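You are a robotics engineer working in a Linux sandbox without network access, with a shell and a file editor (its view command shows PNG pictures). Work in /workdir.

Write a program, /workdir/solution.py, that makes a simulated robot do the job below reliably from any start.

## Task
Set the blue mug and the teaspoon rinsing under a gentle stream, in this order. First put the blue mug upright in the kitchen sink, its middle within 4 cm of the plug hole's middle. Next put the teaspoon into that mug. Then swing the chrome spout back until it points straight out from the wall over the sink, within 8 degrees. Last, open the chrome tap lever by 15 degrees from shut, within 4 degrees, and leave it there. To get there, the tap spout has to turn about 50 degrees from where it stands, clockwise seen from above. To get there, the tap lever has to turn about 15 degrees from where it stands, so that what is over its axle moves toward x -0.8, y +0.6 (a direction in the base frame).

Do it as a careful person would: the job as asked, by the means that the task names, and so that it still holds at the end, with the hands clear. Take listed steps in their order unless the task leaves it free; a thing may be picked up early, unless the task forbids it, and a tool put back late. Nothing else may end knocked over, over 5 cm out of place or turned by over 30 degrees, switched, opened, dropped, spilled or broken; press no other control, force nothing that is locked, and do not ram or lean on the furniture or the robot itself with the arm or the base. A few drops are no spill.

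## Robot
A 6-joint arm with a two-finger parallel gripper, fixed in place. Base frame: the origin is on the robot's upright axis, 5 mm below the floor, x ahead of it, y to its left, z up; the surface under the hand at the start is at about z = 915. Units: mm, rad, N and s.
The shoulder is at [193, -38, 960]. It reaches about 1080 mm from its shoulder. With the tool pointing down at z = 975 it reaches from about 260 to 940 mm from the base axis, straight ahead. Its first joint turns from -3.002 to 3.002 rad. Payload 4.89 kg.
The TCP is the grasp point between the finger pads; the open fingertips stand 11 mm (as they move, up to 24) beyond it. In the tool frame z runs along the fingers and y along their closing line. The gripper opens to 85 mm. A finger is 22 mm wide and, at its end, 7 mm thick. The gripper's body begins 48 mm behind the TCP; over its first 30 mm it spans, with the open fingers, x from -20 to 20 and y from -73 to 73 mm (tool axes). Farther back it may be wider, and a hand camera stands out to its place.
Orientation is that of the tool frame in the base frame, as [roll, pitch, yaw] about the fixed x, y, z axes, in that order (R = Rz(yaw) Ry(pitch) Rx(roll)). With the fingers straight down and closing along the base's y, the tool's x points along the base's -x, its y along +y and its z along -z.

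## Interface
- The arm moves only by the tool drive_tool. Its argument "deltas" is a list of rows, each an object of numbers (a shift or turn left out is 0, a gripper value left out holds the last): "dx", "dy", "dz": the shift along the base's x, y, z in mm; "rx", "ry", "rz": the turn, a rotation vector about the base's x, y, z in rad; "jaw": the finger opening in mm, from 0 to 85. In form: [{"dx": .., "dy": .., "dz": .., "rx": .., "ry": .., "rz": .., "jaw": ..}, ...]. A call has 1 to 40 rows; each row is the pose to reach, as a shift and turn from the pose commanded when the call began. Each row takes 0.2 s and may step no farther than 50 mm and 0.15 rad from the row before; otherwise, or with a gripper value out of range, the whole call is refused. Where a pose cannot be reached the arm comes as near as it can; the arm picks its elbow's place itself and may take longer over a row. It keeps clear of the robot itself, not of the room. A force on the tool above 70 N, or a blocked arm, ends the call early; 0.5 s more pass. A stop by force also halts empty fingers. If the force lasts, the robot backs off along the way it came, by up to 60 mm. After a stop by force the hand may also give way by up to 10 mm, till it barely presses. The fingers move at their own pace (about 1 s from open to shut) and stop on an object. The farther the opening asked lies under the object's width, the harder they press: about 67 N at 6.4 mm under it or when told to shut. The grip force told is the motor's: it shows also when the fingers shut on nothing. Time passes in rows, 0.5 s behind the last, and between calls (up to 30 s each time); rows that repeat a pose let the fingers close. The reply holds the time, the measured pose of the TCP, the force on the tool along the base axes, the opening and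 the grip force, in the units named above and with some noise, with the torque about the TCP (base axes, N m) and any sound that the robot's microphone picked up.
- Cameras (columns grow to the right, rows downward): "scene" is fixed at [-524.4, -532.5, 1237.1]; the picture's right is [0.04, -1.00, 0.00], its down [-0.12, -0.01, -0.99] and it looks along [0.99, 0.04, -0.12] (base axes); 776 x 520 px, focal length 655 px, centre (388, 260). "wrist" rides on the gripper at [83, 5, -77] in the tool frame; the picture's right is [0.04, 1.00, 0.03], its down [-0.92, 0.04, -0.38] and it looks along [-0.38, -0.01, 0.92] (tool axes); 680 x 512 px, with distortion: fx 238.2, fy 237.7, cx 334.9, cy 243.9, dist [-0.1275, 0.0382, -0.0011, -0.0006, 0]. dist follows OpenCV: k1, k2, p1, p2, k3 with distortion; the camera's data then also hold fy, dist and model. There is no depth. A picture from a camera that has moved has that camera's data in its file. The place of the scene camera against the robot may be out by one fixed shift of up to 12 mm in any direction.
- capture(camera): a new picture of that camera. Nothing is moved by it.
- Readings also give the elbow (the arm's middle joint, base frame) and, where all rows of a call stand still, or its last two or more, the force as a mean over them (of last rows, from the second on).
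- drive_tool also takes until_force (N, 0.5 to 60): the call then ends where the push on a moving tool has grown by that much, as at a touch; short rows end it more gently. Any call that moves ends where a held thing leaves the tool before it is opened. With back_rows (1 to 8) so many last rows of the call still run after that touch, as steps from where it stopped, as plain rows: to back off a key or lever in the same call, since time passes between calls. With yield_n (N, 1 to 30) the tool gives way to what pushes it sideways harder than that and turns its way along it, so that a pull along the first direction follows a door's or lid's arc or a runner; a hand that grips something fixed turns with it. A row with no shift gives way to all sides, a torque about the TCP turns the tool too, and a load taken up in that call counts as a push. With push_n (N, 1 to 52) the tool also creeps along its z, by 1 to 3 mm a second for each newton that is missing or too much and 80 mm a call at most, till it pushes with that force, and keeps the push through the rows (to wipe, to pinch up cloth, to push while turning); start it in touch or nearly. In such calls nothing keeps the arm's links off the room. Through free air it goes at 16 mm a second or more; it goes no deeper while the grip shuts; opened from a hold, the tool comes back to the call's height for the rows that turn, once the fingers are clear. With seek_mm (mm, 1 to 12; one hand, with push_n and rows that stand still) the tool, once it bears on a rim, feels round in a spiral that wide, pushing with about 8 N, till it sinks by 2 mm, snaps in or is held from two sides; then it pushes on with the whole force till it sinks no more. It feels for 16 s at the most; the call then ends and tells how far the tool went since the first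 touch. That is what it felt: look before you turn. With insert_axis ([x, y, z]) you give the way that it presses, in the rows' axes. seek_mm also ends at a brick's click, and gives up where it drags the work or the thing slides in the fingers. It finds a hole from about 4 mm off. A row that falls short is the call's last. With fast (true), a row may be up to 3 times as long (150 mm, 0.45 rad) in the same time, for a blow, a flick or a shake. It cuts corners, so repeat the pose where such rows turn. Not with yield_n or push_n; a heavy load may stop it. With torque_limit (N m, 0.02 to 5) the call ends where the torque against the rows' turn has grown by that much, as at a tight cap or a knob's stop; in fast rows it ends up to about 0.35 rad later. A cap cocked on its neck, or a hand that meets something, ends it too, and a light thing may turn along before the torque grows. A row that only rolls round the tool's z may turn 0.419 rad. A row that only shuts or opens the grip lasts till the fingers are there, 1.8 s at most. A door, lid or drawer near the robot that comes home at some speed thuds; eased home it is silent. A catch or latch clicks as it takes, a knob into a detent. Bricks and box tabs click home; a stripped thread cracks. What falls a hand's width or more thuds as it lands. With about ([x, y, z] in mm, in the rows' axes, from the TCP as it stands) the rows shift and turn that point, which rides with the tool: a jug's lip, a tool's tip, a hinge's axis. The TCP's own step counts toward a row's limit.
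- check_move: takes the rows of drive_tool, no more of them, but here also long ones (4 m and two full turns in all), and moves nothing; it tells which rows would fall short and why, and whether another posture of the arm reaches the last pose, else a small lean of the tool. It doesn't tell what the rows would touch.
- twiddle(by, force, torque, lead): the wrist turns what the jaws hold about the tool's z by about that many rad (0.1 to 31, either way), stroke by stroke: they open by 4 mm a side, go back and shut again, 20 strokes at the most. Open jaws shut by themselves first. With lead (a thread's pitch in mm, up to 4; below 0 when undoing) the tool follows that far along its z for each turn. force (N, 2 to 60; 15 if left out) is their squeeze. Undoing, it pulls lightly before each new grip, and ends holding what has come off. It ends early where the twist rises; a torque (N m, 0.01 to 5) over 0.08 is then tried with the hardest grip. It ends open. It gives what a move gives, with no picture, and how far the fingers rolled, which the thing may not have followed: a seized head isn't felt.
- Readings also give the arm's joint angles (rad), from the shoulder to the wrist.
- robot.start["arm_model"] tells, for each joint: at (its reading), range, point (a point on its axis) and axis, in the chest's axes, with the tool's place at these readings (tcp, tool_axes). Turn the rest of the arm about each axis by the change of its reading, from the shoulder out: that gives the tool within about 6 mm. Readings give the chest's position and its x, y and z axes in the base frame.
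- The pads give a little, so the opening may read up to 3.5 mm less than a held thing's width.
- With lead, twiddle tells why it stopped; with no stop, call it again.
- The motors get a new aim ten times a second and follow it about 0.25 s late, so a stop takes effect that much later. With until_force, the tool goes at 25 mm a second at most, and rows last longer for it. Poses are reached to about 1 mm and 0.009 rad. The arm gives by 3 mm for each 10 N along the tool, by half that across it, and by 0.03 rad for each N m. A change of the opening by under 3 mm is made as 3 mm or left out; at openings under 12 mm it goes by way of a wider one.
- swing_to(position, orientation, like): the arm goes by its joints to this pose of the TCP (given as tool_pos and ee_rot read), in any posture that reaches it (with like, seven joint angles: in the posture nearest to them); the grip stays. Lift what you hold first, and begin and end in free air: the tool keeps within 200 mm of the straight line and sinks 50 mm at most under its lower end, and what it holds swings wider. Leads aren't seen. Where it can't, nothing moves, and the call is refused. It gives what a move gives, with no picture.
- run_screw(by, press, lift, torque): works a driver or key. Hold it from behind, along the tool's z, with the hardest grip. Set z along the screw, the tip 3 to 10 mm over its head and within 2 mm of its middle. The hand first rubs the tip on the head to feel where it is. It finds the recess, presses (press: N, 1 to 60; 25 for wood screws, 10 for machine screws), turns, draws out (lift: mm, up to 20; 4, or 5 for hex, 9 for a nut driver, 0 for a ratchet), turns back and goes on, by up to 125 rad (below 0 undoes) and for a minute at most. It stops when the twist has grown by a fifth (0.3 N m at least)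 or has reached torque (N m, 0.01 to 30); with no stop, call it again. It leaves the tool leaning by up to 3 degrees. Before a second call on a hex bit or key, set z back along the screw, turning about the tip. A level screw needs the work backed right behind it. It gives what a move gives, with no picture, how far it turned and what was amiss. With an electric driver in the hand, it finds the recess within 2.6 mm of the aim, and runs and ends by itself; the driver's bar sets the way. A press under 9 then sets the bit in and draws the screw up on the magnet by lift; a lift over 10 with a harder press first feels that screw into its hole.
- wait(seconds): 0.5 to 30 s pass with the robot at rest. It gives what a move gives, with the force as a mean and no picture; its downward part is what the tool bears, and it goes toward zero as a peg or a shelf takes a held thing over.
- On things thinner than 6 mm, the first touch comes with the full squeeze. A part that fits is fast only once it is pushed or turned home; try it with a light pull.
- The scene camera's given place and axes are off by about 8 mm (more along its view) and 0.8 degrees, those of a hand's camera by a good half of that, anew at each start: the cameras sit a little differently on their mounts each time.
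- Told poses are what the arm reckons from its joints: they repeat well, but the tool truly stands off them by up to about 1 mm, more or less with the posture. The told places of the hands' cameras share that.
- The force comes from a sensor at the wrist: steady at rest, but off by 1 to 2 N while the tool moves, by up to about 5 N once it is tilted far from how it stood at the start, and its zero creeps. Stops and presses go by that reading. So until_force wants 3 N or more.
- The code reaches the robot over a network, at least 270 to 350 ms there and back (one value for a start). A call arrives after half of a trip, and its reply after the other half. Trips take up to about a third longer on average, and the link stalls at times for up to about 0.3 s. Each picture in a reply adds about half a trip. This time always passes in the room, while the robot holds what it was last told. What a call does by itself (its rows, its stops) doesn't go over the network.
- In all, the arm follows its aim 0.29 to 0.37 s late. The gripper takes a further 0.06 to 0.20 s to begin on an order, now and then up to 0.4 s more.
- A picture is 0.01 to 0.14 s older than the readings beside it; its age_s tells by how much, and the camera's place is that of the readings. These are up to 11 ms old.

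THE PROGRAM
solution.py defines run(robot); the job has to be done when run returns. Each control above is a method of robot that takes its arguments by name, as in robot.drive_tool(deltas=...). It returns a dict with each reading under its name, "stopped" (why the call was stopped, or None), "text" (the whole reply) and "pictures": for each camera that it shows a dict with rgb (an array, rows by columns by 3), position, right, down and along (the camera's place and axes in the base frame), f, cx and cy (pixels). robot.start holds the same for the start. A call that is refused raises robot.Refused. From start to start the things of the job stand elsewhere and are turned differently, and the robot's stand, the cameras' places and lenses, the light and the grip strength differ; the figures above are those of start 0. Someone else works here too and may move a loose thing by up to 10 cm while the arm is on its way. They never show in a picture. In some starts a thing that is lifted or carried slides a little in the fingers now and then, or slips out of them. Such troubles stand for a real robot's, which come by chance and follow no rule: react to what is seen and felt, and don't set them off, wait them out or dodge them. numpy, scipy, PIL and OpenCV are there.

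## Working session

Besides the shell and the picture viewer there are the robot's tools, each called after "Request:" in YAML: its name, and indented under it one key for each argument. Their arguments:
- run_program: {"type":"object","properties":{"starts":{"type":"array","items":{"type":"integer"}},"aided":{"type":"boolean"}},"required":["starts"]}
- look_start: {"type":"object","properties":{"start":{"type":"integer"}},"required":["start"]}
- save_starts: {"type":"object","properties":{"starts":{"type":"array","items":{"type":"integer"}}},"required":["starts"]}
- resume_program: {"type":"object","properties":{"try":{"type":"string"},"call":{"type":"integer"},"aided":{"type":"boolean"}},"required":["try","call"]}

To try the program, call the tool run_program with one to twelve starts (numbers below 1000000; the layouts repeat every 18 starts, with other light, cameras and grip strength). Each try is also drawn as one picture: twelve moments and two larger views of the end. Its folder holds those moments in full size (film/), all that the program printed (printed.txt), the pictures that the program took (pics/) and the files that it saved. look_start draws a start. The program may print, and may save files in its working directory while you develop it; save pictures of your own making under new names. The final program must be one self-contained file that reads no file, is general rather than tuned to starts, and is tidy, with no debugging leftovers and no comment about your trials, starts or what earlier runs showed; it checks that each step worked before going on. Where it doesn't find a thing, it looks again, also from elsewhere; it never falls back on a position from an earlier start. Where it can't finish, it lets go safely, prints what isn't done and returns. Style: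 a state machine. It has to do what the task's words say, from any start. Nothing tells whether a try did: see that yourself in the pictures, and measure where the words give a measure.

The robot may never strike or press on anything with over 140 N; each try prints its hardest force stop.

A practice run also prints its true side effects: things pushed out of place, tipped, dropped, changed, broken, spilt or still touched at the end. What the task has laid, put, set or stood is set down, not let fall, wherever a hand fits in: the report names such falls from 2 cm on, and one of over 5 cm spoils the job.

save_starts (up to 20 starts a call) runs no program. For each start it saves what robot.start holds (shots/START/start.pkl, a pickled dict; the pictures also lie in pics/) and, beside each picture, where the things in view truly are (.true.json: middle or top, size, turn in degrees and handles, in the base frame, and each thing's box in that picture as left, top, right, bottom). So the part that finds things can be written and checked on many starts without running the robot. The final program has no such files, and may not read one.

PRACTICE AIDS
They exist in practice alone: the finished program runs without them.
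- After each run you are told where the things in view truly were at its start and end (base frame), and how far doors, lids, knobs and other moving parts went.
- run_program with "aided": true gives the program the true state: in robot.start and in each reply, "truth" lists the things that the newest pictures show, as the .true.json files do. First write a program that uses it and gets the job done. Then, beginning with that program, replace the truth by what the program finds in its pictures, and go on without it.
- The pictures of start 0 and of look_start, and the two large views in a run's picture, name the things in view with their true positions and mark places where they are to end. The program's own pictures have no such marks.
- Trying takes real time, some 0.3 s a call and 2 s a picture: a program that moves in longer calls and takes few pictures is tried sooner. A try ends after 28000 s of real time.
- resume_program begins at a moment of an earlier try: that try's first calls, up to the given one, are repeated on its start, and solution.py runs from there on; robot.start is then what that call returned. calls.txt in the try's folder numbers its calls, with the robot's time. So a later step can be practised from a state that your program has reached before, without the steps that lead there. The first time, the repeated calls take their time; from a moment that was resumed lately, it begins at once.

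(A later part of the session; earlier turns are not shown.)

View /workdir/v/wrist0.png

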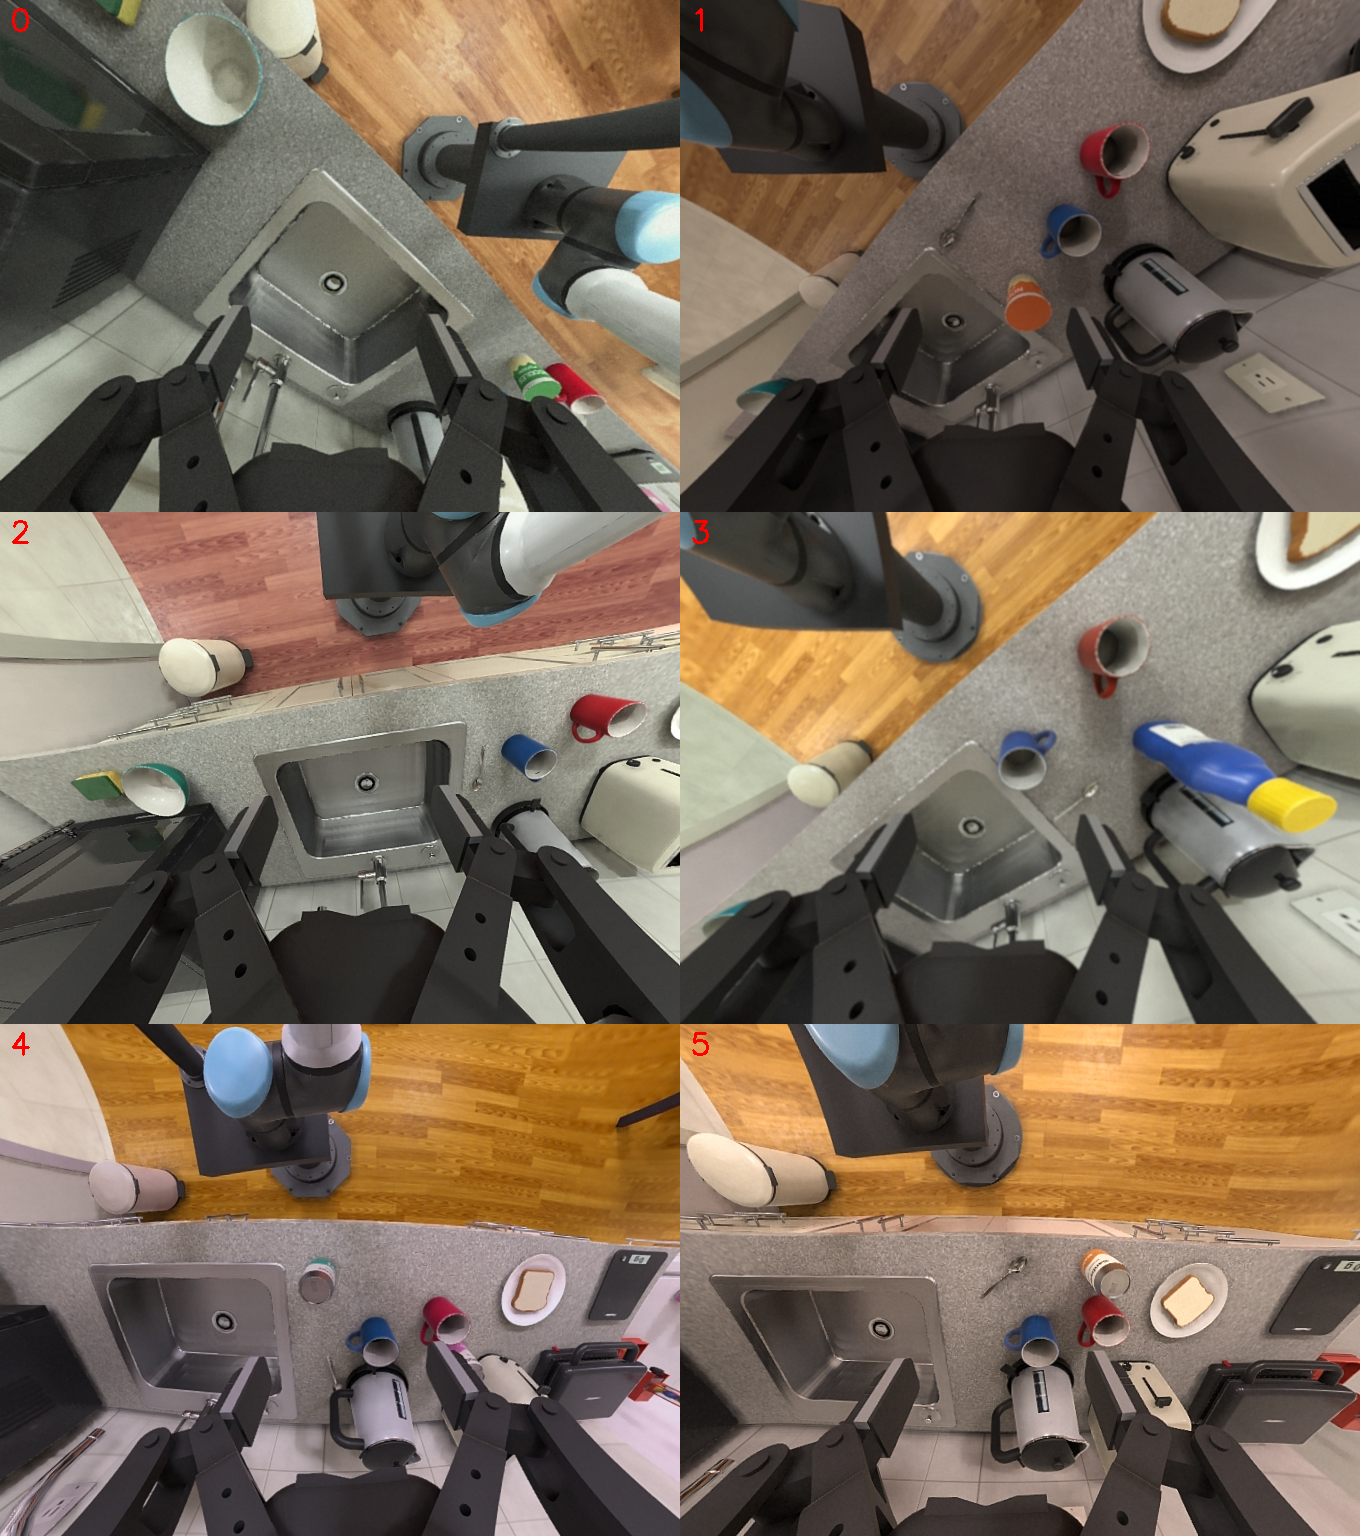

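```bash
cd /workdir; cat > common.py <<'E'
import json,pickle,numpy as np
def truth(i):
    t={}
    for c in ['scene','wrist']:
        for x in json.load(open(f'/workdir/shots/{i}/pics/000_{c}.true.json'))['things']: t[x['name']]=x
    return t
def start(i): return pickle.load(open(f'/workdir/shots/{i}/start.pkl','rb'))
def frame(t):
    s=np.array(t['sink bowl inside']['top']); p=np.array(t['tap spout']['pivot'])
    u=(p-s)[:2]; u/=np.linalg.norm(u)
    R=np.array([[u[0],-u[1],0],[u[1],u[0],0],[0,0,1]])
    return s+[0,0,170],R
E
python3 -c "
from common import *
np.set_printoptions(precision=0,suppress=True)
for i in range(18):
    t=truth(i);d=start(i);o,R=frame(t);L=lambda p:R.T@(np.array(p)-o)
    y=np.degrees(np.arctan2(R[1,0],R[0,0]))
    print(i,'yaw %.1f'%y,'base',L([0,0,960]),'tool',L(d['tool_pos']),'mug',L(t['mug']['centre'])[:2],round((t['mug']['yaw']-y+180)%360-180),'spoon',L(t['teaspoon']['centre'])[:2],round((t['teaspoon']['yaw']-y+180)%360-180),'q',np.round(d['joint angles'],2).tolist())
    if i<3: print('   ',L(t['tap spout']['pivot']),L(t['tap spout']['handles'][0]),L(t['tap lever']['pivot']),L(t['tap lever']['handles'][0]),L(t['tap lever']['centre']))
    if i==0: print(L([357,-570,745]))
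    w=d['pictures']['wrist']; print('      ',w['f'],w['cx'],w['cy'],w['dist'].tolist(),w['rgb'].shape,d['pictures']['scene']['f'], w['position']-d['tool_pos'],w['along'].tolist())
"
```

```text
0 yaw -40.5 base [-611.  197.   45.] tool [-218. -201.  383.] mug [-77. 632.] 67 spoon [-134.  367.] 65 q [-1.85, 0.21, 0.0, 0.93, 1.14, 1.57, -1.85]
    [235.  -0.  92.] [ 113. -146.  235.] [235. -46.  53.] [235. -65. 137.] [235. -60.  72.]
[  31.   -4. -170.]
       238.2 334.9 243.9 [-0.1275, 0.0382, -0.0011, -0.0006, 0.0] (512, 680, 3) 654.8 [-83.   5.  78.] [0.3845, -0.0099, -0.9231]
1 yaw 44.8 base [-633.  284.   50.] tool [-182.  428.  346.] mug [-107.  627.] -40 spoon [-211.  356.] -83 q [0.91, -0.11, 0.0, 1.38, 1.27, 1.57, 0.91]
    [235.   0.  93.] [ 113. -146.  236.] [235. -46.  53.] [236. -65. 138.] [235. -60.  72.]
       209.7 329.1 266.0 [-0.0974, 0.0223, 0.0002, 0.0003, 0.0] (512, 680, 3) 609.4 [-83.   0.  82.] [0.4494, 0.0649, -0.891]
2 yaw 6.3 base [-679.  207.   43.] tool [-348.    5.  409.] mug [-112.  412.] 20 spoon [-80. 313.] -5 q [-0.93, -0.31, 0.0, 1.34, 1.03, 1.57, -0.93]
    [235.  -0.  92.] [ 114. -145.  235.] [235. -46.  52.] [235. -64. 137.] [236. -59.  72.]
       219.7 360.4 248.0 [-0.0867, 0.0232, 0.0013, 0.0013, 0.0] (512, 680, 3) 655.2 [-78.   4.  78.] [0.4786, 0.0237, -0.8778]
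3 yaw 39.6 base [-700.  265.   50.] tool [-235.  354.  345.] mug [-196.  533.] -40 spoon [ 31. 343.] 103 q [0.68, -0.13, 0.0, 1.41, 1.27, 1.57, 0.68]
       229.3 337.9 253.6 [-0.1017, 0.0323, 0.0006, -0.0002, 0.0] (512, 680, 3) 714.3 [-75.   6.  78.] [0.4289, 0.0549, -0.9017]
4 yaw -6.3 base [-616.  219.   41.] tool [-271.  398.  403.] mug [-55. 467.] -90 spoon [ 92. 383.] 13 q [0.02, -0.32, 0.0, 1.35, 1.03, 1.57, 0.02]
       223.3 347.9 265.8 [-0.1358, 0.022, 0.0016, -0.0004, 0.0] (512, 680, 3) 714.3 [-77.   2.  78.] [0.3594, -0.0067, -0.9331]
5 yaw -3.9 base [-657.  233.   59.] tool [-323.  431.  402.] mug [-99. 479.] -92 spoon [-224.  416.] 135 q [0.14, -0.33, 0.0, 1.42, 1.09, 1.57, 0.14]
       234.4 338.8 271.4 [-0.1271, 0.0373, 0.0008, -0.0009, 0.0] (512, 680, 3) 638.4 [-74.   6.  77.] [0.4152, 0.0038, -0.9097]
6 yaw 0.2 base [-702.  265.   54.] tool [-338.  -23.  369.] mug [-206.  540.] 169 spoon [-24. 372.] -12 q [-1.08, -0.17, 0.0, 1.38, 1.21, 1.57, -1.08]
       226.4 337.9 254.0 [-0.1013, 0.0304, -0.0007, -0.0005, 0.0] (512, 680, 3) 714.3 [-74.   1.  78.] [0.3539, 0.0292, -0.9348]
7 yaw -2.2 base [-671.  246.   56.] tool [-295.  340.  438.] mug [-31. 595.] 78 spoon [-104.  340.] 45 q [-0.17, -0.3, 0.0, 1.28, 0.98, 1.57, -0.17]
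       231.0 344.8 260.9 [-0.1086, 0.0328, -0.0002, -0.0003, 0.0] (512, 680, 3) 714.3 [-81.  -0.  77.] [0.4638, -0.0244, -0.8856]
8 yaw -38.4 base [-660.  218.   54.] tool [-259.   31.  345.] mug [-26. 549.] -2 spoon [-197.  403.] -87 q [-1.57, -0.18, 0.0, 1.46, 1.27, 1.57, -1.56]
       253.5 334.1 252.6 [-0.0794, 0.0425, -0.0019, 0.0, 0.0] (512, 680, 3) 581.2 [-79.  -4.  82.] [0.3647, 0.0119, -0.931]
9 yaw 5.6 base [-655.  255.   57.] tool [-224.   29.  346.] mug [-82. 507.] -71 spoon [-264.  372.] -96 q [-0.75, -0.15, 0.0, 1.44, 1.28, 1.57, -0.75]
       257.2 325.4 251.7 [-0.1376, 0.0129, 0.0004, 0.0002, 0.0] (512, 680, 3) 627.6 [-75.   5.  77.] [0.3995, 0.0131, -0.9167]
10 yaw 5.1 base [-700.  262.   45.] tool [-304.    1.  346.] mug [-32. 536.] -8 spoon [ -2. 335.] -74 q [-0.88, -0.17, 0.0, 1.42, 1.25, 1.57, -0.88]
       249.9 351.1 244.4 [-0.152, 0.0385, 0.0005, 0.0001, 0.0] (512, 680, 3) 632.4 [-83.   0.  82.] [0.38, -0.0497, -0.9237]
11 yaw 2.7 base [-674.  190.   44.] tool [-347.  399.  366.] mug [-196.  582.] -40 spoon [-197.  314.] 10 q [0.31, -0.34, 0.0, 1.48, 1.14, 1.57, 0.31]
       233.8 330.8 253.6 [-0.1347, 0.0327, 0.0007, 0.0005, 0.0] (512, 680, 3) 672.4 [-84.  -2.  82.] [0.3852, -0.0039, -0.9228]
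12 yaw -2.2 base [-687.  197.   45.] tool [-310.  103.  406.] mug [-39. 478.] 12 spoon [-248.  415.] -175 q [-0.75, -0.32, 0.0, 1.36, 1.03, 1.57, -0.75]
       256.6 349.9 271.4 [-0.1502, 0.0498, -0.0013, -0.001, 0.0] (512, 680, 3) 714.3 [-83.  -1.  81.] [0.4067, 0.0401, -0.9127]
13 yaw 5.9 base [-678.  264.   56.] tool [-216.  155.  345.] mug [-138.  570.] 174 spoon [-210.  338.] -30 q [-0.48, -0.19, 0.0, 1.47, 1.28, 1.57, -0.47]
       216.6 337.3 260.6 [-0.1125, 0.0255, -0.0011, 0.0002, 0.0] (512, 680, 3) 618.2 [-83.   4.  82.] [0.4732, -0.0039, -0.881]
14 yaw -6.6 base [-699.  245.   47.] tool [-334.  377.  399.] mug [-197.  581.] -39 spoon [-48. 327.] -1 q [-0.15, -0.34, 0.0, 1.39, 1.06, 1.57, -0.14]
       197.3 349.5 268.3 [-0.0937, 0.0139, 0.0017, 0.001, 0.0] (512, 680, 3) 589.6 [-77.   3.  78.] [0.4985, 0.0576, -0.865]
15 yaw 5.4 base [-636.  190.   60.] tool [-197.   11.  381.] mug [-57. 415.] -175 spoon [-111.  311.] -23 q [-0.66, -0.17, 0.0, 1.36, 1.2, 1.57, -0.66]
       234.1 319.6 257.9 [-0.0819, 0.0296, -0.0005, -0.0, 0.0] (512, 680, 3) 613.9 [-76.  -2.  82.] [0.3642, 0.0139, -0.9313]
16 yaw 3.4 base [-649.  242.   46.] tool [-199.   91.  346.] mug [ -3. 477.] -90 spoon [-180.  320.] 144 q [-0.63, -0.18, 0.0, 1.43, 1.25, 1.57, -0.63]
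       235.2 346.5 253.7 [-0.1025, 0.0119, -0.0001, -0.0003, 0.0] (512, 680, 3) 655.7 [-74.  -5.  77.] [0.4863, 0.0158, -0.8736]
17 yaw -3.2 base [-672.  262.   58.] tool [-298.  159.  416.] mug [-33. 384.] 120 spoon [-186.  394.] 70 q [-0.8, -0.32, 0.0, 1.37, 1.04, 1.57, -0.8]
       220.1 331.0 271.4 [-0.1305, 0.0219, -0.001, 0.0014, 0.0] (512, 680, 3) 714.3 [-85.  -5.  82.] [0.3666, -0.0309, -0.9299]
```

Request:
save_starts:
  starts: [18,19,20,21,22,23,24,25,26,27,1000,1001,1002,1003,1004,1005,1006,1007,54321,765432]

```text
shots/18: start.pkl, pics/000_scene.true.json, pics/000_wrist.true.json
shots/19: start.pkl, pics/000_scene.true.json, pics/000_wrist.true.json
shots/20: start.pkl, pics/000_scene.true.json, pics/000_wrist.true.json
shots/21: start.pkl, pics/000_scene.true.json, pics/000_wrist.true.json
shots/22: start.pkl, pics/000_scene.true.json, pics/000_wrist.true.json
shots/23: start.pkl, pics/000_scene.true.json, pics/000_wrist.true.json
shots/24: start.pkl, pics/000_scene.true.json, pics/000_wrist.true.json
shots/25: start.pkl, pics/000_scene.true.json, pics/000_wrist.true.json
shots/26: start.pkl, pics/000_scene.true.json, pics/000_wrist.true.json
shots/27: start.pkl, pics/000_scene.true.json, pics/000_wrist.true.json
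shots/1000: start.pkl, pics/000_scene.true.json, pics/000_wrist.true.json
shots/1001: start.pkl, pics/000_scene.true.json, pics/000_wrist.true.json
shots/1002: start.pkl, pics/000_scene.true.json, pics/000_wrist.true.json
shots/1003: start.pkl, pics/000_scene.true.json, pics/000_wrist.true.json
shots/1004: start.pkl, pics/000_scene.true.json, pics/000_wrist.true.json
shots/1005: start.pkl, pics/000_scene.true.json, pics/000_wrist.true.json
shots/1006: start.pkl, pics/000_scene.true.json, pics/000_wrist.true.json
shots/1007: start.pkl, pics/000_scene.true.json, pics/000_wrist.true.json
shots/54321: start.pkl, pics/000_scene.true.json, pics/000_wrist.true.json
shots/765432: start.pkl, pics/000_scene.true.json, pics/000_wrist.true.json
```

```bash
cd /workdir; python3 -c "
from common import *
np.set_printoptions(precision=0,suppress=True)
for i in [18, 19, 20, 21, 22, 23, 24, 25, 26, 27, 1000, 1001, 1002, 1003, 1004, 1005, 1006, 1007, 54321, 765432]:
    t=truth(i);d=start(i);o,R=frame(t);L=lambda p:R.T@(np.array(p)-o)
    y=np.degrees(np.arctan2(R[1,0],R[0,0]))
    print(i,i%18,'yaw %.1f'%y,'base',L([0,0,960]),'tool',L(d['tool_pos']),'mug',L(t['mug']['centre'])[:2],round((t['mug']['yaw']-y+180)%360-180),t['mug']['size'],'spoon',L(t['teaspoon']['centre'])[:2],round((t['teaspoon']['yaw']-y+180)%360-180),t['teaspoon']['size'],t['teaspoon']['tilt'],t['tap spout']['now'],t['tap lever']['now'],t['sink bowl inside']['size'],[k for k in t if k not in ('mug','teaspoon','tap spout','tap lever','sink bowl inside')])
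" | sed 's/\.0\b//g'
```

```text
18 0 yaw -40.5 base [-611.  197.   45.] tool [-172.  215.  403.] mug [-77. 632.] 67 [116, 78, 95] spoon [-134.  367.] 65 [140, 29, 14] 0 50 0 [436, 346] []
19 1 yaw 44.8 base [-633.  284.   50.] tool [-257.  190.  375.] mug [-60. 491.] -90 [116, 78, 95] spoon [-211.  356.] -83 [140, 29, 14] 0 50 0 [436, 346] ['noodle cup']
20 2 yaw 6.3 base [-679.  207.   43.] tool [-294.  161.  432.] mug [-112.  412.] 20 [116, 78, 95] spoon [-80. 313.] -5 [140, 29, 14] 0 50 0 [436, 346] []
21 3 yaw 39.6 base [-700.  265.   50.] tool [-313.  281.  395.] mug [-150.  342.] 92 [116, 78, 95] spoon [ 31. 343.] 103 [140, 29, 14] 0 50 0 [436, 346] ['lid']
22 4 yaw -6.3 base [-616.  219.   41.] tool [-228.  226.  396.] mug [-55. 467.] -90 [116, 78, 95] spoon [ 92. 383.] 13 [140, 29, 14] 0 50 0 [436, 346] ['noodle cup']
23 5 yaw -3.9 base [-657.  233.   59.] tool [-284.  127.  418.] mug [-99. 479.] -92 [116, 78, 95] spoon [-224.  416.] 135 [140, 29, 14] 0 50 0 [436, 346] []
24 6 yaw 0.2 base [-702.  265.   54.] tool [-313.   -7.  370.] mug [-206.  540.] 169 [116, 78, 95] spoon [-24. 372.] -12 [140, 29, 14] 0 50 0 [436, 346] []
25 7 yaw -2.2 base [-671.  246.   56.] tool [-389.  -21.  461.] mug [-31. 595.] 78 [116, 78, 95] spoon [-104.  340.] 45 [140, 29, 14] 0 50 0 [436, 346] []
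26 8 yaw -38.4 base [-660.  218.   54.] tool [-272.  248.  422.] mug [-26. 549.] -2 [116, 78, 95] spoon [-197.  403.] -87 [140, 29, 14] 0 50 0 [436, 346] []
27 9 yaw 5.6 base [-655.  255.   57.] tool [-200.  123.  372.] mug [-82. 507.] -71 [116, 78, 95] spoon [-264.  372.] -96 [140, 29, 14] 0 50 0 [436, 346] ['paperback']
1000 10 yaw 5.3 base [-698.  265.   45.] tool [-324.  163.  400.] mug [-29. 536.] -8 [116, 78, 95] spoon [  0. 335.] -74 [140, 29, 14] 0 50 0 [436, 346] ['toilet roll']
1001 11 yaw 2.7 base [-674.  190.   44.] tool [-298.   91.  374.] mug [-32. 461.] -59 [116, 78, 95] spoon [-197.  314.] 10 [140, 29, 14] 0 50 0 [436, 346] []
1002 12 yaw -2.2 base [-687.  197.   45.] tool [-248.  327.  382.] mug [-39. 478.] 12 [116, 78, 95] spoon [-248.  415.] -175 [140, 29, 14] 0 50 0 [436, 346] ['energy drink can']
1003 13 yaw 5.9 base [-678.  264.   56.] tool [-290.  239.  407.] mug [-138.  570.] 174 [116, 78, 95] spoon [-209.  339.] -30 [140, 29, 14] 0 50 0 [436, 346] []
1004 14 yaw -6.6 base [-699.  245.   47.] tool [-375.   33.  418.] mug [-97. 449.] 21 [116, 78, 95] spoon [-48. 327.] -1 [140, 29, 14] 0 50 0 [436, 346] []
1005 15 yaw 5.4 base [-636.  190.   60.] tool [-286. -211.  346.] mug [-57. 415.] -175 [116, 78, 95] spoon [-111.  311.] -23 [140, 29, 14] 0 50 0 [436, 346] ['cereal bowl']
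1006 16 yaw 3.4 base [-649.  242.   46.] tool [-320.   35.  398.] mug [ -3. 477.] -90 [116, 78, 95] spoon [-180.  320.] 144 [140, 29, 14] 0 50 0 [436, 346] []
1007 17 yaw -3.2 base [-672.  262.   58.] tool [-286.  216.  421.] mug [-33. 384.] 120 [116, 78, 95] spoon [-186.  394.] 70 [140, 29, 14] 0 50 0 [436, 346] []
54321 15 yaw 5.4 base [-636.  190.   60.] tool [-260.  283.  429.] mug [-57. 415.] -175 [116, 78, 95] spoon [-111.  311.] -23 [140, 29, 14] 0 50 0 [436, 346] []
765432 0 yaw -40.5 base [-611.  197.   45.] tool [-303.  434.  379.] mug [-261.  627.] -40 [116, 78, 95] spoon [-134.  367.] 65 [140, 29, 14] 0 50 0 [436, 346] ['noodle cup']
```

```bash
cd /workdir; cat >> common.py <<'E'
import cv2
def camR(p): return np.array([p['right'],p['down'],p['along']],float)
def proj(p,P):
    Q=(np.asarray(P,float)-p['position'])@camR(p).T
    x=Q[...,0]/Q[...,2];y=Q[...,1]/Q[...,2]
    if 'dist' in p:
        k1,k2,p1,p2,k3=p['dist'];r=x*x+y*y;s=1+k1*r+k2*r*r
        x,y=x*s+2*p1*x*y+p2*(r+2*x*x),y*s+p1*(r+2*y*y)+2*p2*x*y
    return np.stack([p['f']*x+p['cx'],p.get('fy',p['f'])*y+p['cy']],-1)
def ray(p,uv):
    K=np.array([[p['f'],0,p['cx']],[0,p.get('fy',p['f']),p['cy']],[0,0,1]])
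    n=cv2.undistortPointsIter(np.array(uv,float).reshape(-1,1,2),K,np.array(p.get('dist',[0]*5),float),None,None,(3,50,1e-9))[:,0]
    d=np.c_[n,np.ones(len(n))]@camR(p)
    return d/np.linalg.norm(d,axis=1)[:,None]
def local(p,o,R):
    q=dict(p);q['position']=R.T@(p['position']-o)
    for k in('right','down','along'):q[k]=R.T@p[k]
    return q
def hit(p,uv,ax,val):
    d=ray(p,uv);return p['position']+d*((val-p['position'][ax])/d[:,ax])[:,None]
E
python3 -c "
from common import *
np.set_printoptions(precision=0,suppress=True)
def S(i):
    return local(start(i)['pictures']['scene'],*frame(truth(i)))
p=S(0)
print('wall foot',hit(p,[(750,412),(370,331)],2,0))
print('front',hit(p,[(280,515),(80,410)],2,0))
print('rim',hit(p,[(183,413),(696,405),(405,338)],2,2))
print('cab wall',hit(p,[(150,78),(360,40)],0,300))
p=S(12);print('cab wall',hit(p,[(310,88),(770,47)],0,300))
for z in (490,510,530):
  print(z,'cab front',hit(S(0),[(110,45),(230,2)],2,z).round().tolist(),hit(S(12),[(330,55),(640,8)],2,z).round().tolist(),hit(S(6),[(285,38),(200,5)],2,z).round().tolist())
p=S(8);print('micro',hit(p,[(348,228+2),(205,228)],2,0),hit(p,[(345,122),(195,122)],1,-470))
"

```

```text
wall foot [[ 322. -318.   -0.]
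 [ 309.  411.    0.]]
front [[-298.  -65.    0.]
 [-310.  372.    0.]]
rim [[-221.  251.    2.]
 [ 294. -255.    2.]
 [ 308.  310.    2.]]
cab wall [[ 300. 1302.  614.]
 [ 300.  428.  601.]]
cab wall [[ 300.  843.  598.]
 [ 300. -422.  567.]]
490 cab front [[-277.0, 293.0, 490.0], [-289.0, 8.0, 490.0]] [[-496.0, -332.0, 490.0], [-467.0, -641.0, 490.0]] [[-875.0, 30223.0, 490.0], [-352.0, 3603.0, 490.0]]
510 cab front [[-231.0, 393.0, 510.0], [-245.0, 74.0, 510.0]] [[-412.0, -219.0, 510.0], [-378.0, -589.0, 510.0]] [[-703.0, 24164.0, 510.0], [-291.0, 3148.0, 510.0]]
530 cab front [[-185.0, 494.0, 530.0], [-200.0, 140.0, 530.0]] [[-329.0, -106.0, 530.0], [-288.0, -537.0, 530.0]] [[-532.0, 18105.0, 530.0], [-229.0, 2694.0, 530.0]]
micro [[-113. -434.    0.]
 [ 286. -478.    0.]] [[-113. -470.  289.]
 [ 275. -470.  293.]]
```

```bash
cd /workdir; python3 -c "
from common import *
np.set_printoptions(precision=0,suppress=True)
def S(i):
    return local(start(i)['pictures']['scene'],*frame(truth(i)))
for z in (570,590,610):
  print(z,'cab front',hit(S(0),[(110,45),(230,2)],2,z).round().tolist(),hit(S(12),[(330,55),(640,8)],2,z).round().tolist(),hit(S(4),[(220,37),(770,22)],2,z).round().tolist())
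"
cat > solution.py <<'E'
import numpy as np, pickle
from scipy.spatial.transform import Rotation as Rot
def run(robot):
    t={x['name']:x for x in robot.start['truth']}
    s=np.array(t['sink bowl inside']['top']); p=np.array(t['tap spout']['pivot'])
    W=Rot.from_euler('z',np.arctan2(*(p-s)[1::-1])); o=s+[0,0,170]
    last=[robot.start]; log=[]
    def go(p,yaw=0,pitch=0,jaw=85):
        P=o+W.apply(p); Q=W*Rot.from_euler('z',yaw,degrees=True)*Rot.from_euler('y',-pitch,degrees=True)*Rot.from_euler('y',np.pi)
        d=P-last[0]['tool_pos']; r=(Q*Rot.from_euler('xyz',last[0]['ee_rot']).inv()).as_rotvec()
        n=int(max(np.linalg.norm(d)/40,np.linalg.norm(r)/.13))+1
        rows=[dict(zip(['dx','dy','dz','rx','ry','rz'],map(float,np.r_[d,r]*k/n)),jaw=jaw) for k in list(range(1,n+1))+[n]]
        if not log: print(robot.check_move(deltas=rows))
        last[0]=robot.drive_tool(deltas=rows)
        if not log: print({k:v for k,v in last[0].items() if k not in('pictures','truth')}, list(last[0].get('pictures',{})))
        print(p,last[0]['stopped'],np.round(P-last[0]['tool_pos'],1),last[0]['joint angles'],last[0]['force'])
        c=robot.capture(camera='wrist')
        if not log: print({k:v for k,v in c.items() if k not in('pictures','truth')})
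        log.append(c)
    go([-220,0,340])
    go([-120,0,300],0,-10)
    go([-120,250,300],0,-10)
    go([-120,400,300],0,-10)
    go([-120,550,300],0,-10)
    go([-220,550,300],0,0)
    go([-220,400,300],0,0)
    go([-200,0,300],0,30)
    go([-50,-40,200],0,45)
    go([30,60,170],-25,45)
    go([30,-60,120],0,55)
    log.append(robot.capture(camera='scene'))
    go([-50,-40,200],0,45)
    go([-20,0,50],0,0)
    go([-20,0,50],0,0,0)
    log.append(robot.capture(camera='scene'))
    go([-220,0,300],0,0)
    pickle.dump((o,W.as_matrix(),log),open('log.pkl','wb'))
E
```

```text
570 cab front [[-93.0, 694.0, 570.0], [-111.0, 273.0, 570.0]] [[-161.0, 120.0, 570.0], [-109.0, -432.0, 570.0]] [[-440.0, 68.0, 570.0], [-357.0, -494.0, 570.0]]
590 cab front [[-47.0, 794.0, 590.0], [-66.0, 339.0, 590.0]] [[-78.0, 233.0, 590.0], [-20.0, -380.0, 590.0]] [[-101.0, 507.0, 590.0], [33.0, -406.0, 590.0]]
610 cab front [[-1.0, 894.0, 610.0], [-22.0, 405.0, 610.0]] [[6.0, 346.0, 610.0], [69.0, -328.0, 610.0]] [[239.0, 945.0, 610.0], [424.0, -319.0, 610.0]]
```

Request:
run_program:
  starts: [4]
  aided: true

```text
start 4: the program ran to its end; ended at 44 s after 33 calls; force stops 0; side effects: none; picture: runs/003_start4/film.png
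truly, at the start (base frame, mm): mug middle [585.0, 184.0, 967.0], turned -96.0 degrees; sink bowl inside top [588.0, -286.0, 749.0], turned -96.0 degrees; teaspoon middle [722.0, 84.0, 926.0], turned 7.0 degrees; tap spout middle [765.0, -366.0, 1191.0], turned to 50.0 degrees (shut 0.0, open 60.0); tap lever middle [815.0, -372.0, 991.0], turned to 0.0 degrees (shut 0.0, open 40.0); energy drink can middle [423.0, 86.0, 980.0], turned 101.0 degrees
truly, at the end (base frame, mm): mug middle [585.0, 184.0, 967.0], turned -96.0 degrees; sink bowl inside top [588.0, -286.0, 749.0], turned -96.0 degrees; teaspoon middle [722.0, 84.0, 926.0], turned 7.0 degrees; tap spout middle [765.0, -366.0, 1191.0], turned to 50.0 degrees (shut 0.0, open 60.0); tap lever middle [815.0, -372.0, 991.0], turned to 0.0 degrees (shut 0.0, open 40.0); energy drink can middle [423.0, 86.0, 980.0], turned 101.0 degrees
truly, parts that move: tap spout turns from 0 (shut) to 60 (open) degrees: 50 at the start, 50 to 50 on the way, 50 at the end; tap lever turns from 0 (shut) to 40 (open) degrees: 0 at the start, 0 to 0 on the way, 0 at the end; kettle lid turns from 0 (shut) to 82 (open) degrees: -0 at the start, -0 to -0 on the way, -0 at the end; kettle switch turns from 0 (shut) to 14 (open) degrees: 0 at the start, 0 to 0 on the way, 0 at the end; toaster browning dial turns from 0 (shut) to 250 (open) degrees: 100 at the start, 100 to 100 on the way, 100 at the end; toaster lever slides from 0 (shut) to 76 (open) mm: -0 at the start, -0 to -0 on the way, -0 at the end
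ime: 3.5\ntool_pos: [368.8, -261.6, 1258.8]\nee_rot: [3.14, 0.006, 3.033]\nforce: [-0.5, -0.1, 0.2]\ntorque: [0.01, -0.05, -0.01]\ngripper_width: 85.1\nfinger_force: 0.0\njoint angles: [-1.044, -0.213, 0.0, 1.459, 1.246, 1.566, -0.935]\nelbow: [20.9, 80.9, 1374.9]\njoints allow a turn about the tool's z of: [3.84, -2.094]\nchest position: [0.1, -0.1, 959.8]\nchest axes: [[1.0, -0.0001, 0.0], [0.0001, 1.0, 0.0], [0.0, 0.0, 1.0]]", 'time': 3.5, 'tool_pos': [368.8, -261.6, 1258.8], 'ee_rot': [3.14, 0.006, 3.033], 'force': [-0.5, -0.1, 0.2], 'torque': [0.01, -0.05, -0.01], 'gripper_width': 85.1, 'finger_force': 0.0, 'joint angles': [-1.044, -0.213, 0.0, 1.459, 1.246, 1.566, -0.935], 'elbow': [20.9, 80.9, 1374.9], "joints allow a turn about the tool's z of": [3.84, -2.094], 'chest position': [0.1, -0.1, 959.8], 'chest axes': [[1.0, -0.0001, 0.0], [0.0001, 1.0, 0.0], [0.0, 0.0, 1.0]]} []
[-220, 0, 340] None [ 0.5 -0.1  0.2] [-1.044, -0.213, 0.0, 1.459, 1.246, 1.566, -0.935] [-0.5, -0.1, 0.2]
{'stopped': None, 'text': 'taken', 'taken': ''}
[-120, 0, 300] None [-1.2 -0.3 -0.6] [-0.803, 0.077, 0.0, 1.267, 1.206, 1.686, -0.681] [-1.1, -0.9, 0.5]
[-120, 250, 300] None [1.2 0.  0.2] [-0.344, -0.051, 0.0, 1.391, 1.171, 1.613, -0.227] [-0.5, -1.1, 0.4]
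[-120, 400, 300] None [-0.3 -0.2  0.6] [-0.026, 0.028, 0.0, 1.314, 1.166, 1.559, 0.079] [-0.5, -0.9, 0.6]
[-120, 550, 300] None [ 0.4 -0.  -0.3] [0.25, 0.195, 0.0, 1.126, 1.159, 1.504, 0.358] [-1.1, -0.9, 0.4]
[-220, 550, 300] None [-0.3  0.5  0.3] [0.367, -0.087, 0.0, 1.461, 1.375, 1.576, 0.476] [0.0, -0.3, 0.3]
[-220, 400, 300] None [-0.2  0.  -0.3] [0.005, -0.298, 0.0, 1.623, 1.321, 1.569, 0.113] [-0.5, 0.3, 0.2]
[-200, 0, 300] None [-0.1 -0.  -0.6] [-1.3, -0.456, 0.0, 1.857, 1.614, 1.084, -1.138] [0.6, 2.0, -0.9]
[-50, -40, 200] None [-0.4 -0.3  0.2] [-1.096, -0.112, 0.0, 2.047, 2.438, 0.944, -0.82] [0.4, 1.9, -1.6]
[30, 60, 170] None [0.3 0.2 0.4] [-0.635, 0.023, 0.0, 2.073, 2.883, 1.506, -0.058] [0.5, 2.0, -2.4]
[30, -60, 120] None [ 0.2 -0.3 -0.8] [-1.03, 0.227, 0.0, 2.075, 3.018, 0.857, -0.649] [1.1, 2.9, -1.4]
[-50, -40, 200] None [ 0.1 -0.1  0. ] [-1.098, -0.112, 0.0, 2.047, 2.44, 0.946, -0.822] [1.5, 2.0, -1.4]
[-20, 0, 50] None [-0.1  0.2  0.3] [-0.744, 0.26, 0.0, 1.731, 1.988, 1.569, -0.632] [-0.6, -0.2, 0.3]
[-20, 0, 50] None [0.  0.3 0.2] [-0.74, 0.26, 0.0, 1.728, 1.986, 1.576, -0.63] [-0.4, -0.1, 0.6]
[-220, 0, 300] None [-0.4 -0.3  0.5] [-1.042, -0.241, 0.0, 1.585, 1.349, 1.566, -0.927] [-0.3, 0.3, -0.2]
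```

```bash
cd /workdir; ls runs/003_start4 runs/003_start4/*/; head -c 500 runs/003_start4/printed.txt; echo; head -5 runs/003_start4/calls.txt | cut -c1-200; cat > mont.py <<'E'
import sys,cv2,numpy as np
def mont(ims,cols,out,scale=1):
    ims=[cv2.imread(i) if isinstance(i,str) else i for i in ims]
    ims=[cv2.cvtColor(i,cv2.COLOR_GRAY2BGR) if i.ndim==2 else i for i in ims]
    h=max(i.shape[0] for i in ims);w=max(i.shape[1] for i in ims)
    rows=-(-len(ims)//cols);M=np.zeros((rows*h,cols*w,3),np.uint8)
    for k,i in enumerate(ims): M[k//cols*h:k//cols*h+i.shape[0],k%cols*w:k%cols*w+i.shape[1]]=i
    cv2.imwrite(out,cv2.resize(M,None,fx=scale,fy=scale,interpolation=cv2.INTER_AREA if scale<1 else cv2.INTER_CUBIC))
if __name__=='__main__': mont(sys.argv[4:],int(sys.argv[2]),sys.argv[1],float(sys.argv[3]))
E
python3 -c "
import pickle;from mont import *
o,R,log=pickle.load(open('runs/003_start4/log.pkl','rb'))
I=[list(l['pictures'].values())[0]['rgb'][...,::-1] for l in log]
mont([I[k] for k in (1,3,8,9,10,11)],2,'v/a.png')"
```

```text
runs/003_start4:
calls.txt
film
film.png
log.pkl
pics
printed.txt
solution.py

runs/003_start4/film/:
00_0s.png
01_6s.png
02_12s.png
03_12s.png
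04_17s.png
05_23s.png
06_28s.png
07_31s.png
08_37s.png
09_37s.png
10_40s.png
11_44s.png

runs/003_start4/pics/:
000_scene.json
000_scene.png
000_wrist.json
000_wrist.png
003_wrist.json
003_wrist.png
006_wrist.json
006_wrist.png
008_wrist.json
008_wrist.png
011_wrist.json
011_wrist.png
013_wrist.json
013_wrist.png
015_wrist.json
015_wrist.png
018_wrist.json
018_wrist.png
021_wrist.json
021_wrist.png
023_wrist.json
023_wrist.png
026_wrist.json
026_wrist.png
028_wrist.json
028_wrist.png
029_scene.json
029_scene.png
031_wrist.json
031_wrist.png
034_wrist.json
034_wrist.png
036_wrist.json
036_wrist.png
037_scene.json
037_scene.png
039_wrist.json
039_wrist.png
{'stopped': None, 'text': 'every row is in reach', 'every row is in reach': '', 'truth': [{'name': 'mug', 'centre': [585.0, 184.0, 967.0], 'size': [116.0, 78.0, 95.0], 'yaw': -96.0, 'tilt': 0, 'foot_top_z': [919.0, 1014.0], 'handles': [[580.0, 131.0, 975.0]]}, {'name': 'sink bowl inside', 'top': [588.0, -286.0, 749.0], 'size': [436.0, 346.0], 'yaw': -96.0}, {'name': 'teaspoon', 'centre': [722.0, 84.0, 926.0], 'size': [140.0, 29.0, 14.0], 'yaw': 7.0, 'tilt': 0, 'foot_top_z': [919.0, 933.0], 'hand
1 0.2 s check_move
2 3.5 s drive_tool
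3 4.0 s capture
4 6.0 s drive_tool
5 6.3 s capture
```

View /workdir/v/a.png

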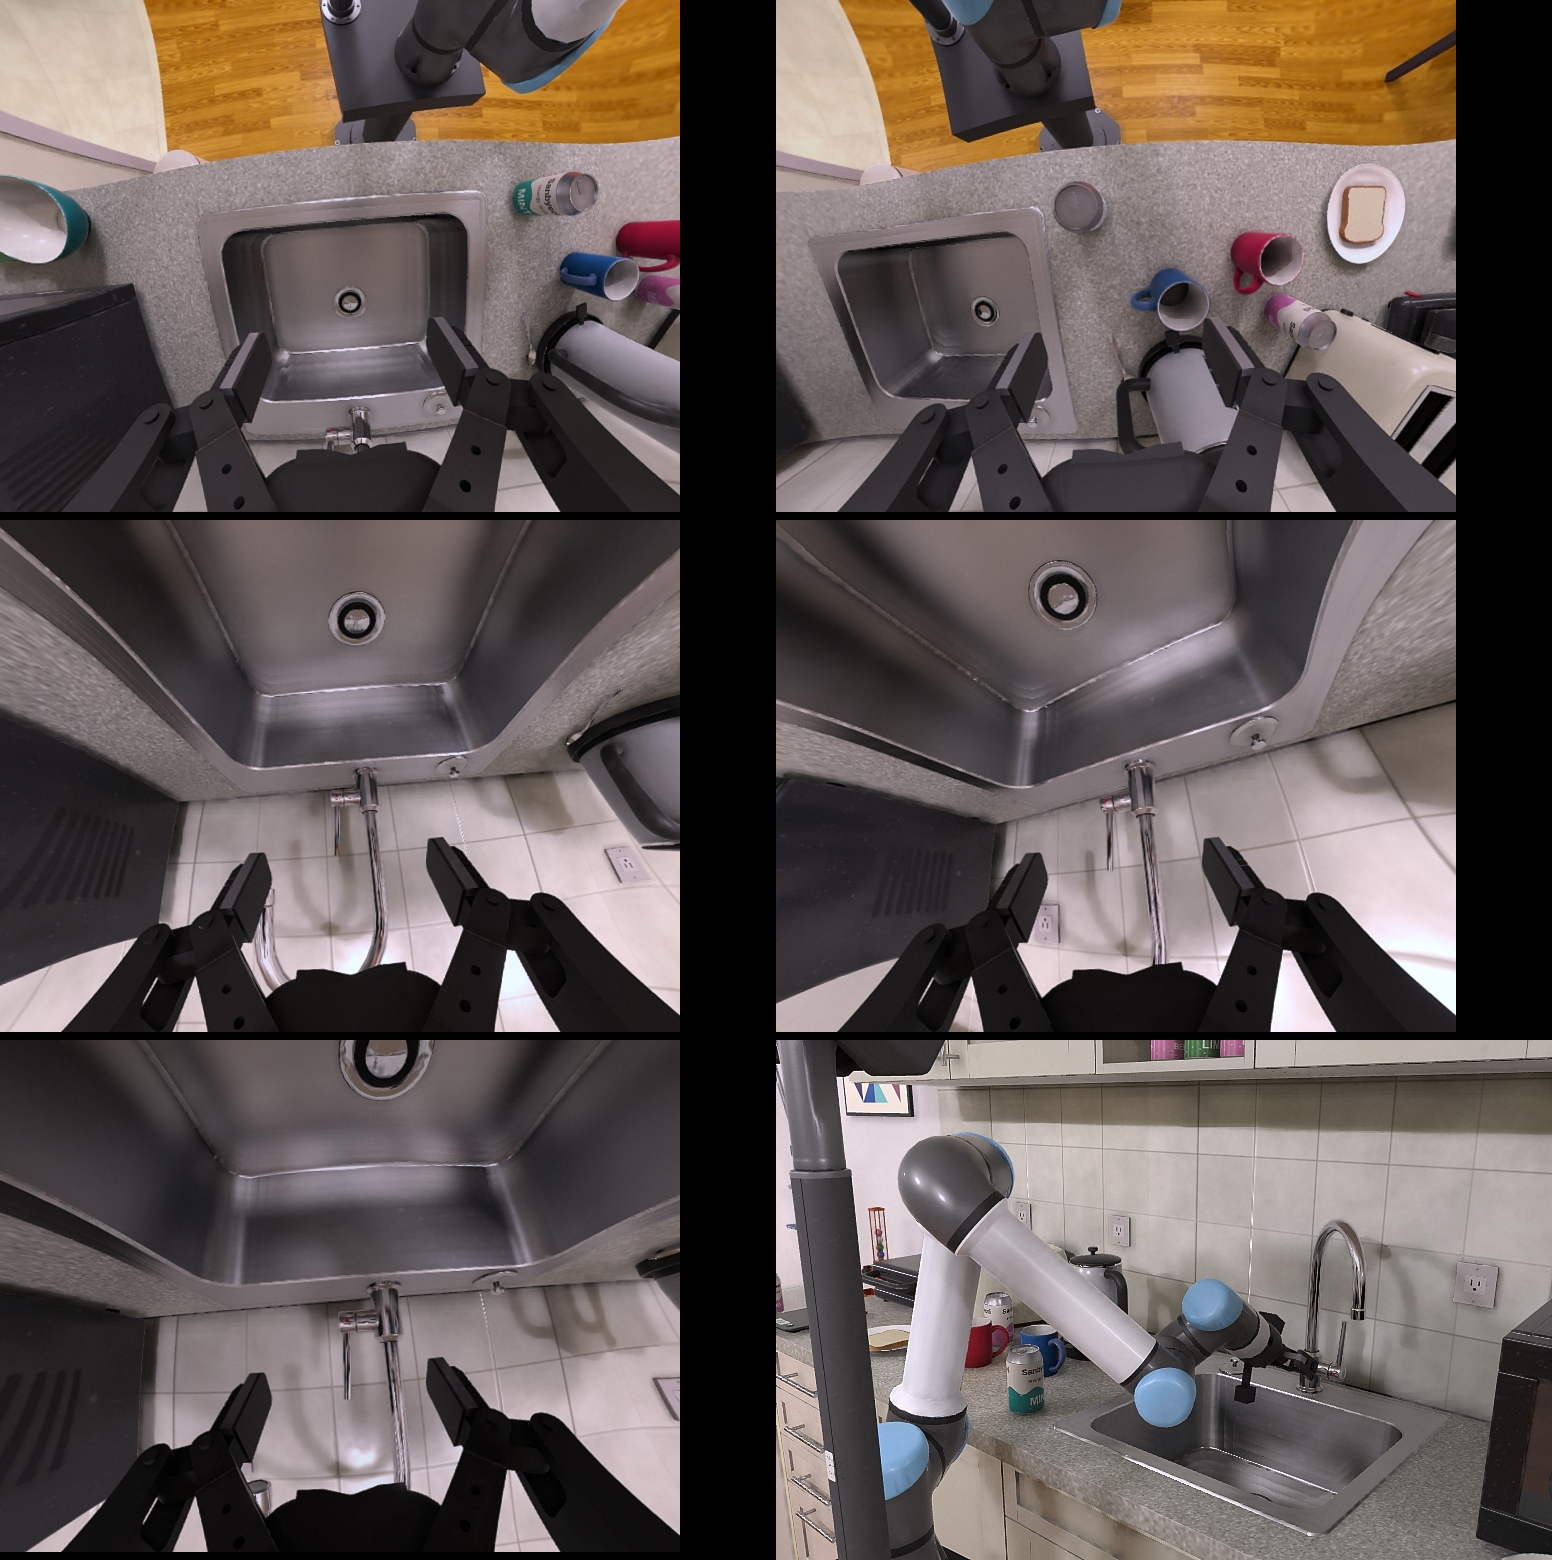

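```bash
cd /workdir; cat > solution.py <<'E'
import numpy as np, pickle
from scipy.spatial.transform import Rotation as Rot
def run(robot):
    t={x['name']:x for x in robot.start['truth']}
    s=np.array(t['sink bowl inside']['top']); p=np.array(t['tap spout']['pivot'])
    W=Rot.from_euler('z',np.arctan2(*(p-s)[1::-1])); o=s+[0,0,170]
    last=[robot.start]; log=[]
    def go(p,spin=0,pitch=0,head=0,jaw=85):
        P=o+W.apply(p); Q=W*Rot.from_euler('ZYZ',[head,-pitch,spin-head],degrees=True)*Rot.from_euler('y',np.pi)
        d=P-last[0]['tool_pos']; r=(Q*Rot.from_euler('xyz',last[0]['ee_rot']).inv()).as_rotvec()
        n=int(max(np.linalg.norm(d)/40,np.linalg.norm(r)/.13))+1
        rows=[dict(zip(['dx','dy','dz','rx','ry','rz'],map(float,np.r_[d,r]*k/n)),jaw=jaw) for k in list(range(1,n+1))+[n]]
        last[0]=robot.drive_tool(deltas=rows)
        if last[0]['stopped']: print(p,last[0]['stopped'])
        c=robot.capture(camera='wrist')
        log.append((last[0],c))
    go([-190,0,345])
    go([-150,60,345],80)
    go([-150,330,345],80)
    go([-150,450,345],80)
    go([-150,570,345],80)
    go([-190,670,345],0)
    go([-150,650,345],-80)
    go([-150,530,345],-80)
    go([-190,550,345],0)
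    go([-190,430,345],0)
    go([-190,310,345],0)
    go([-60,330,345],-80,30)
    go([-60,180,345],-80,30)
    go([-60,200,345],0,30)
    pickle.dump((o,W.as_matrix(),robot.start,log),open('log.pkl','wb'))
E
```

```text
(no output)
```

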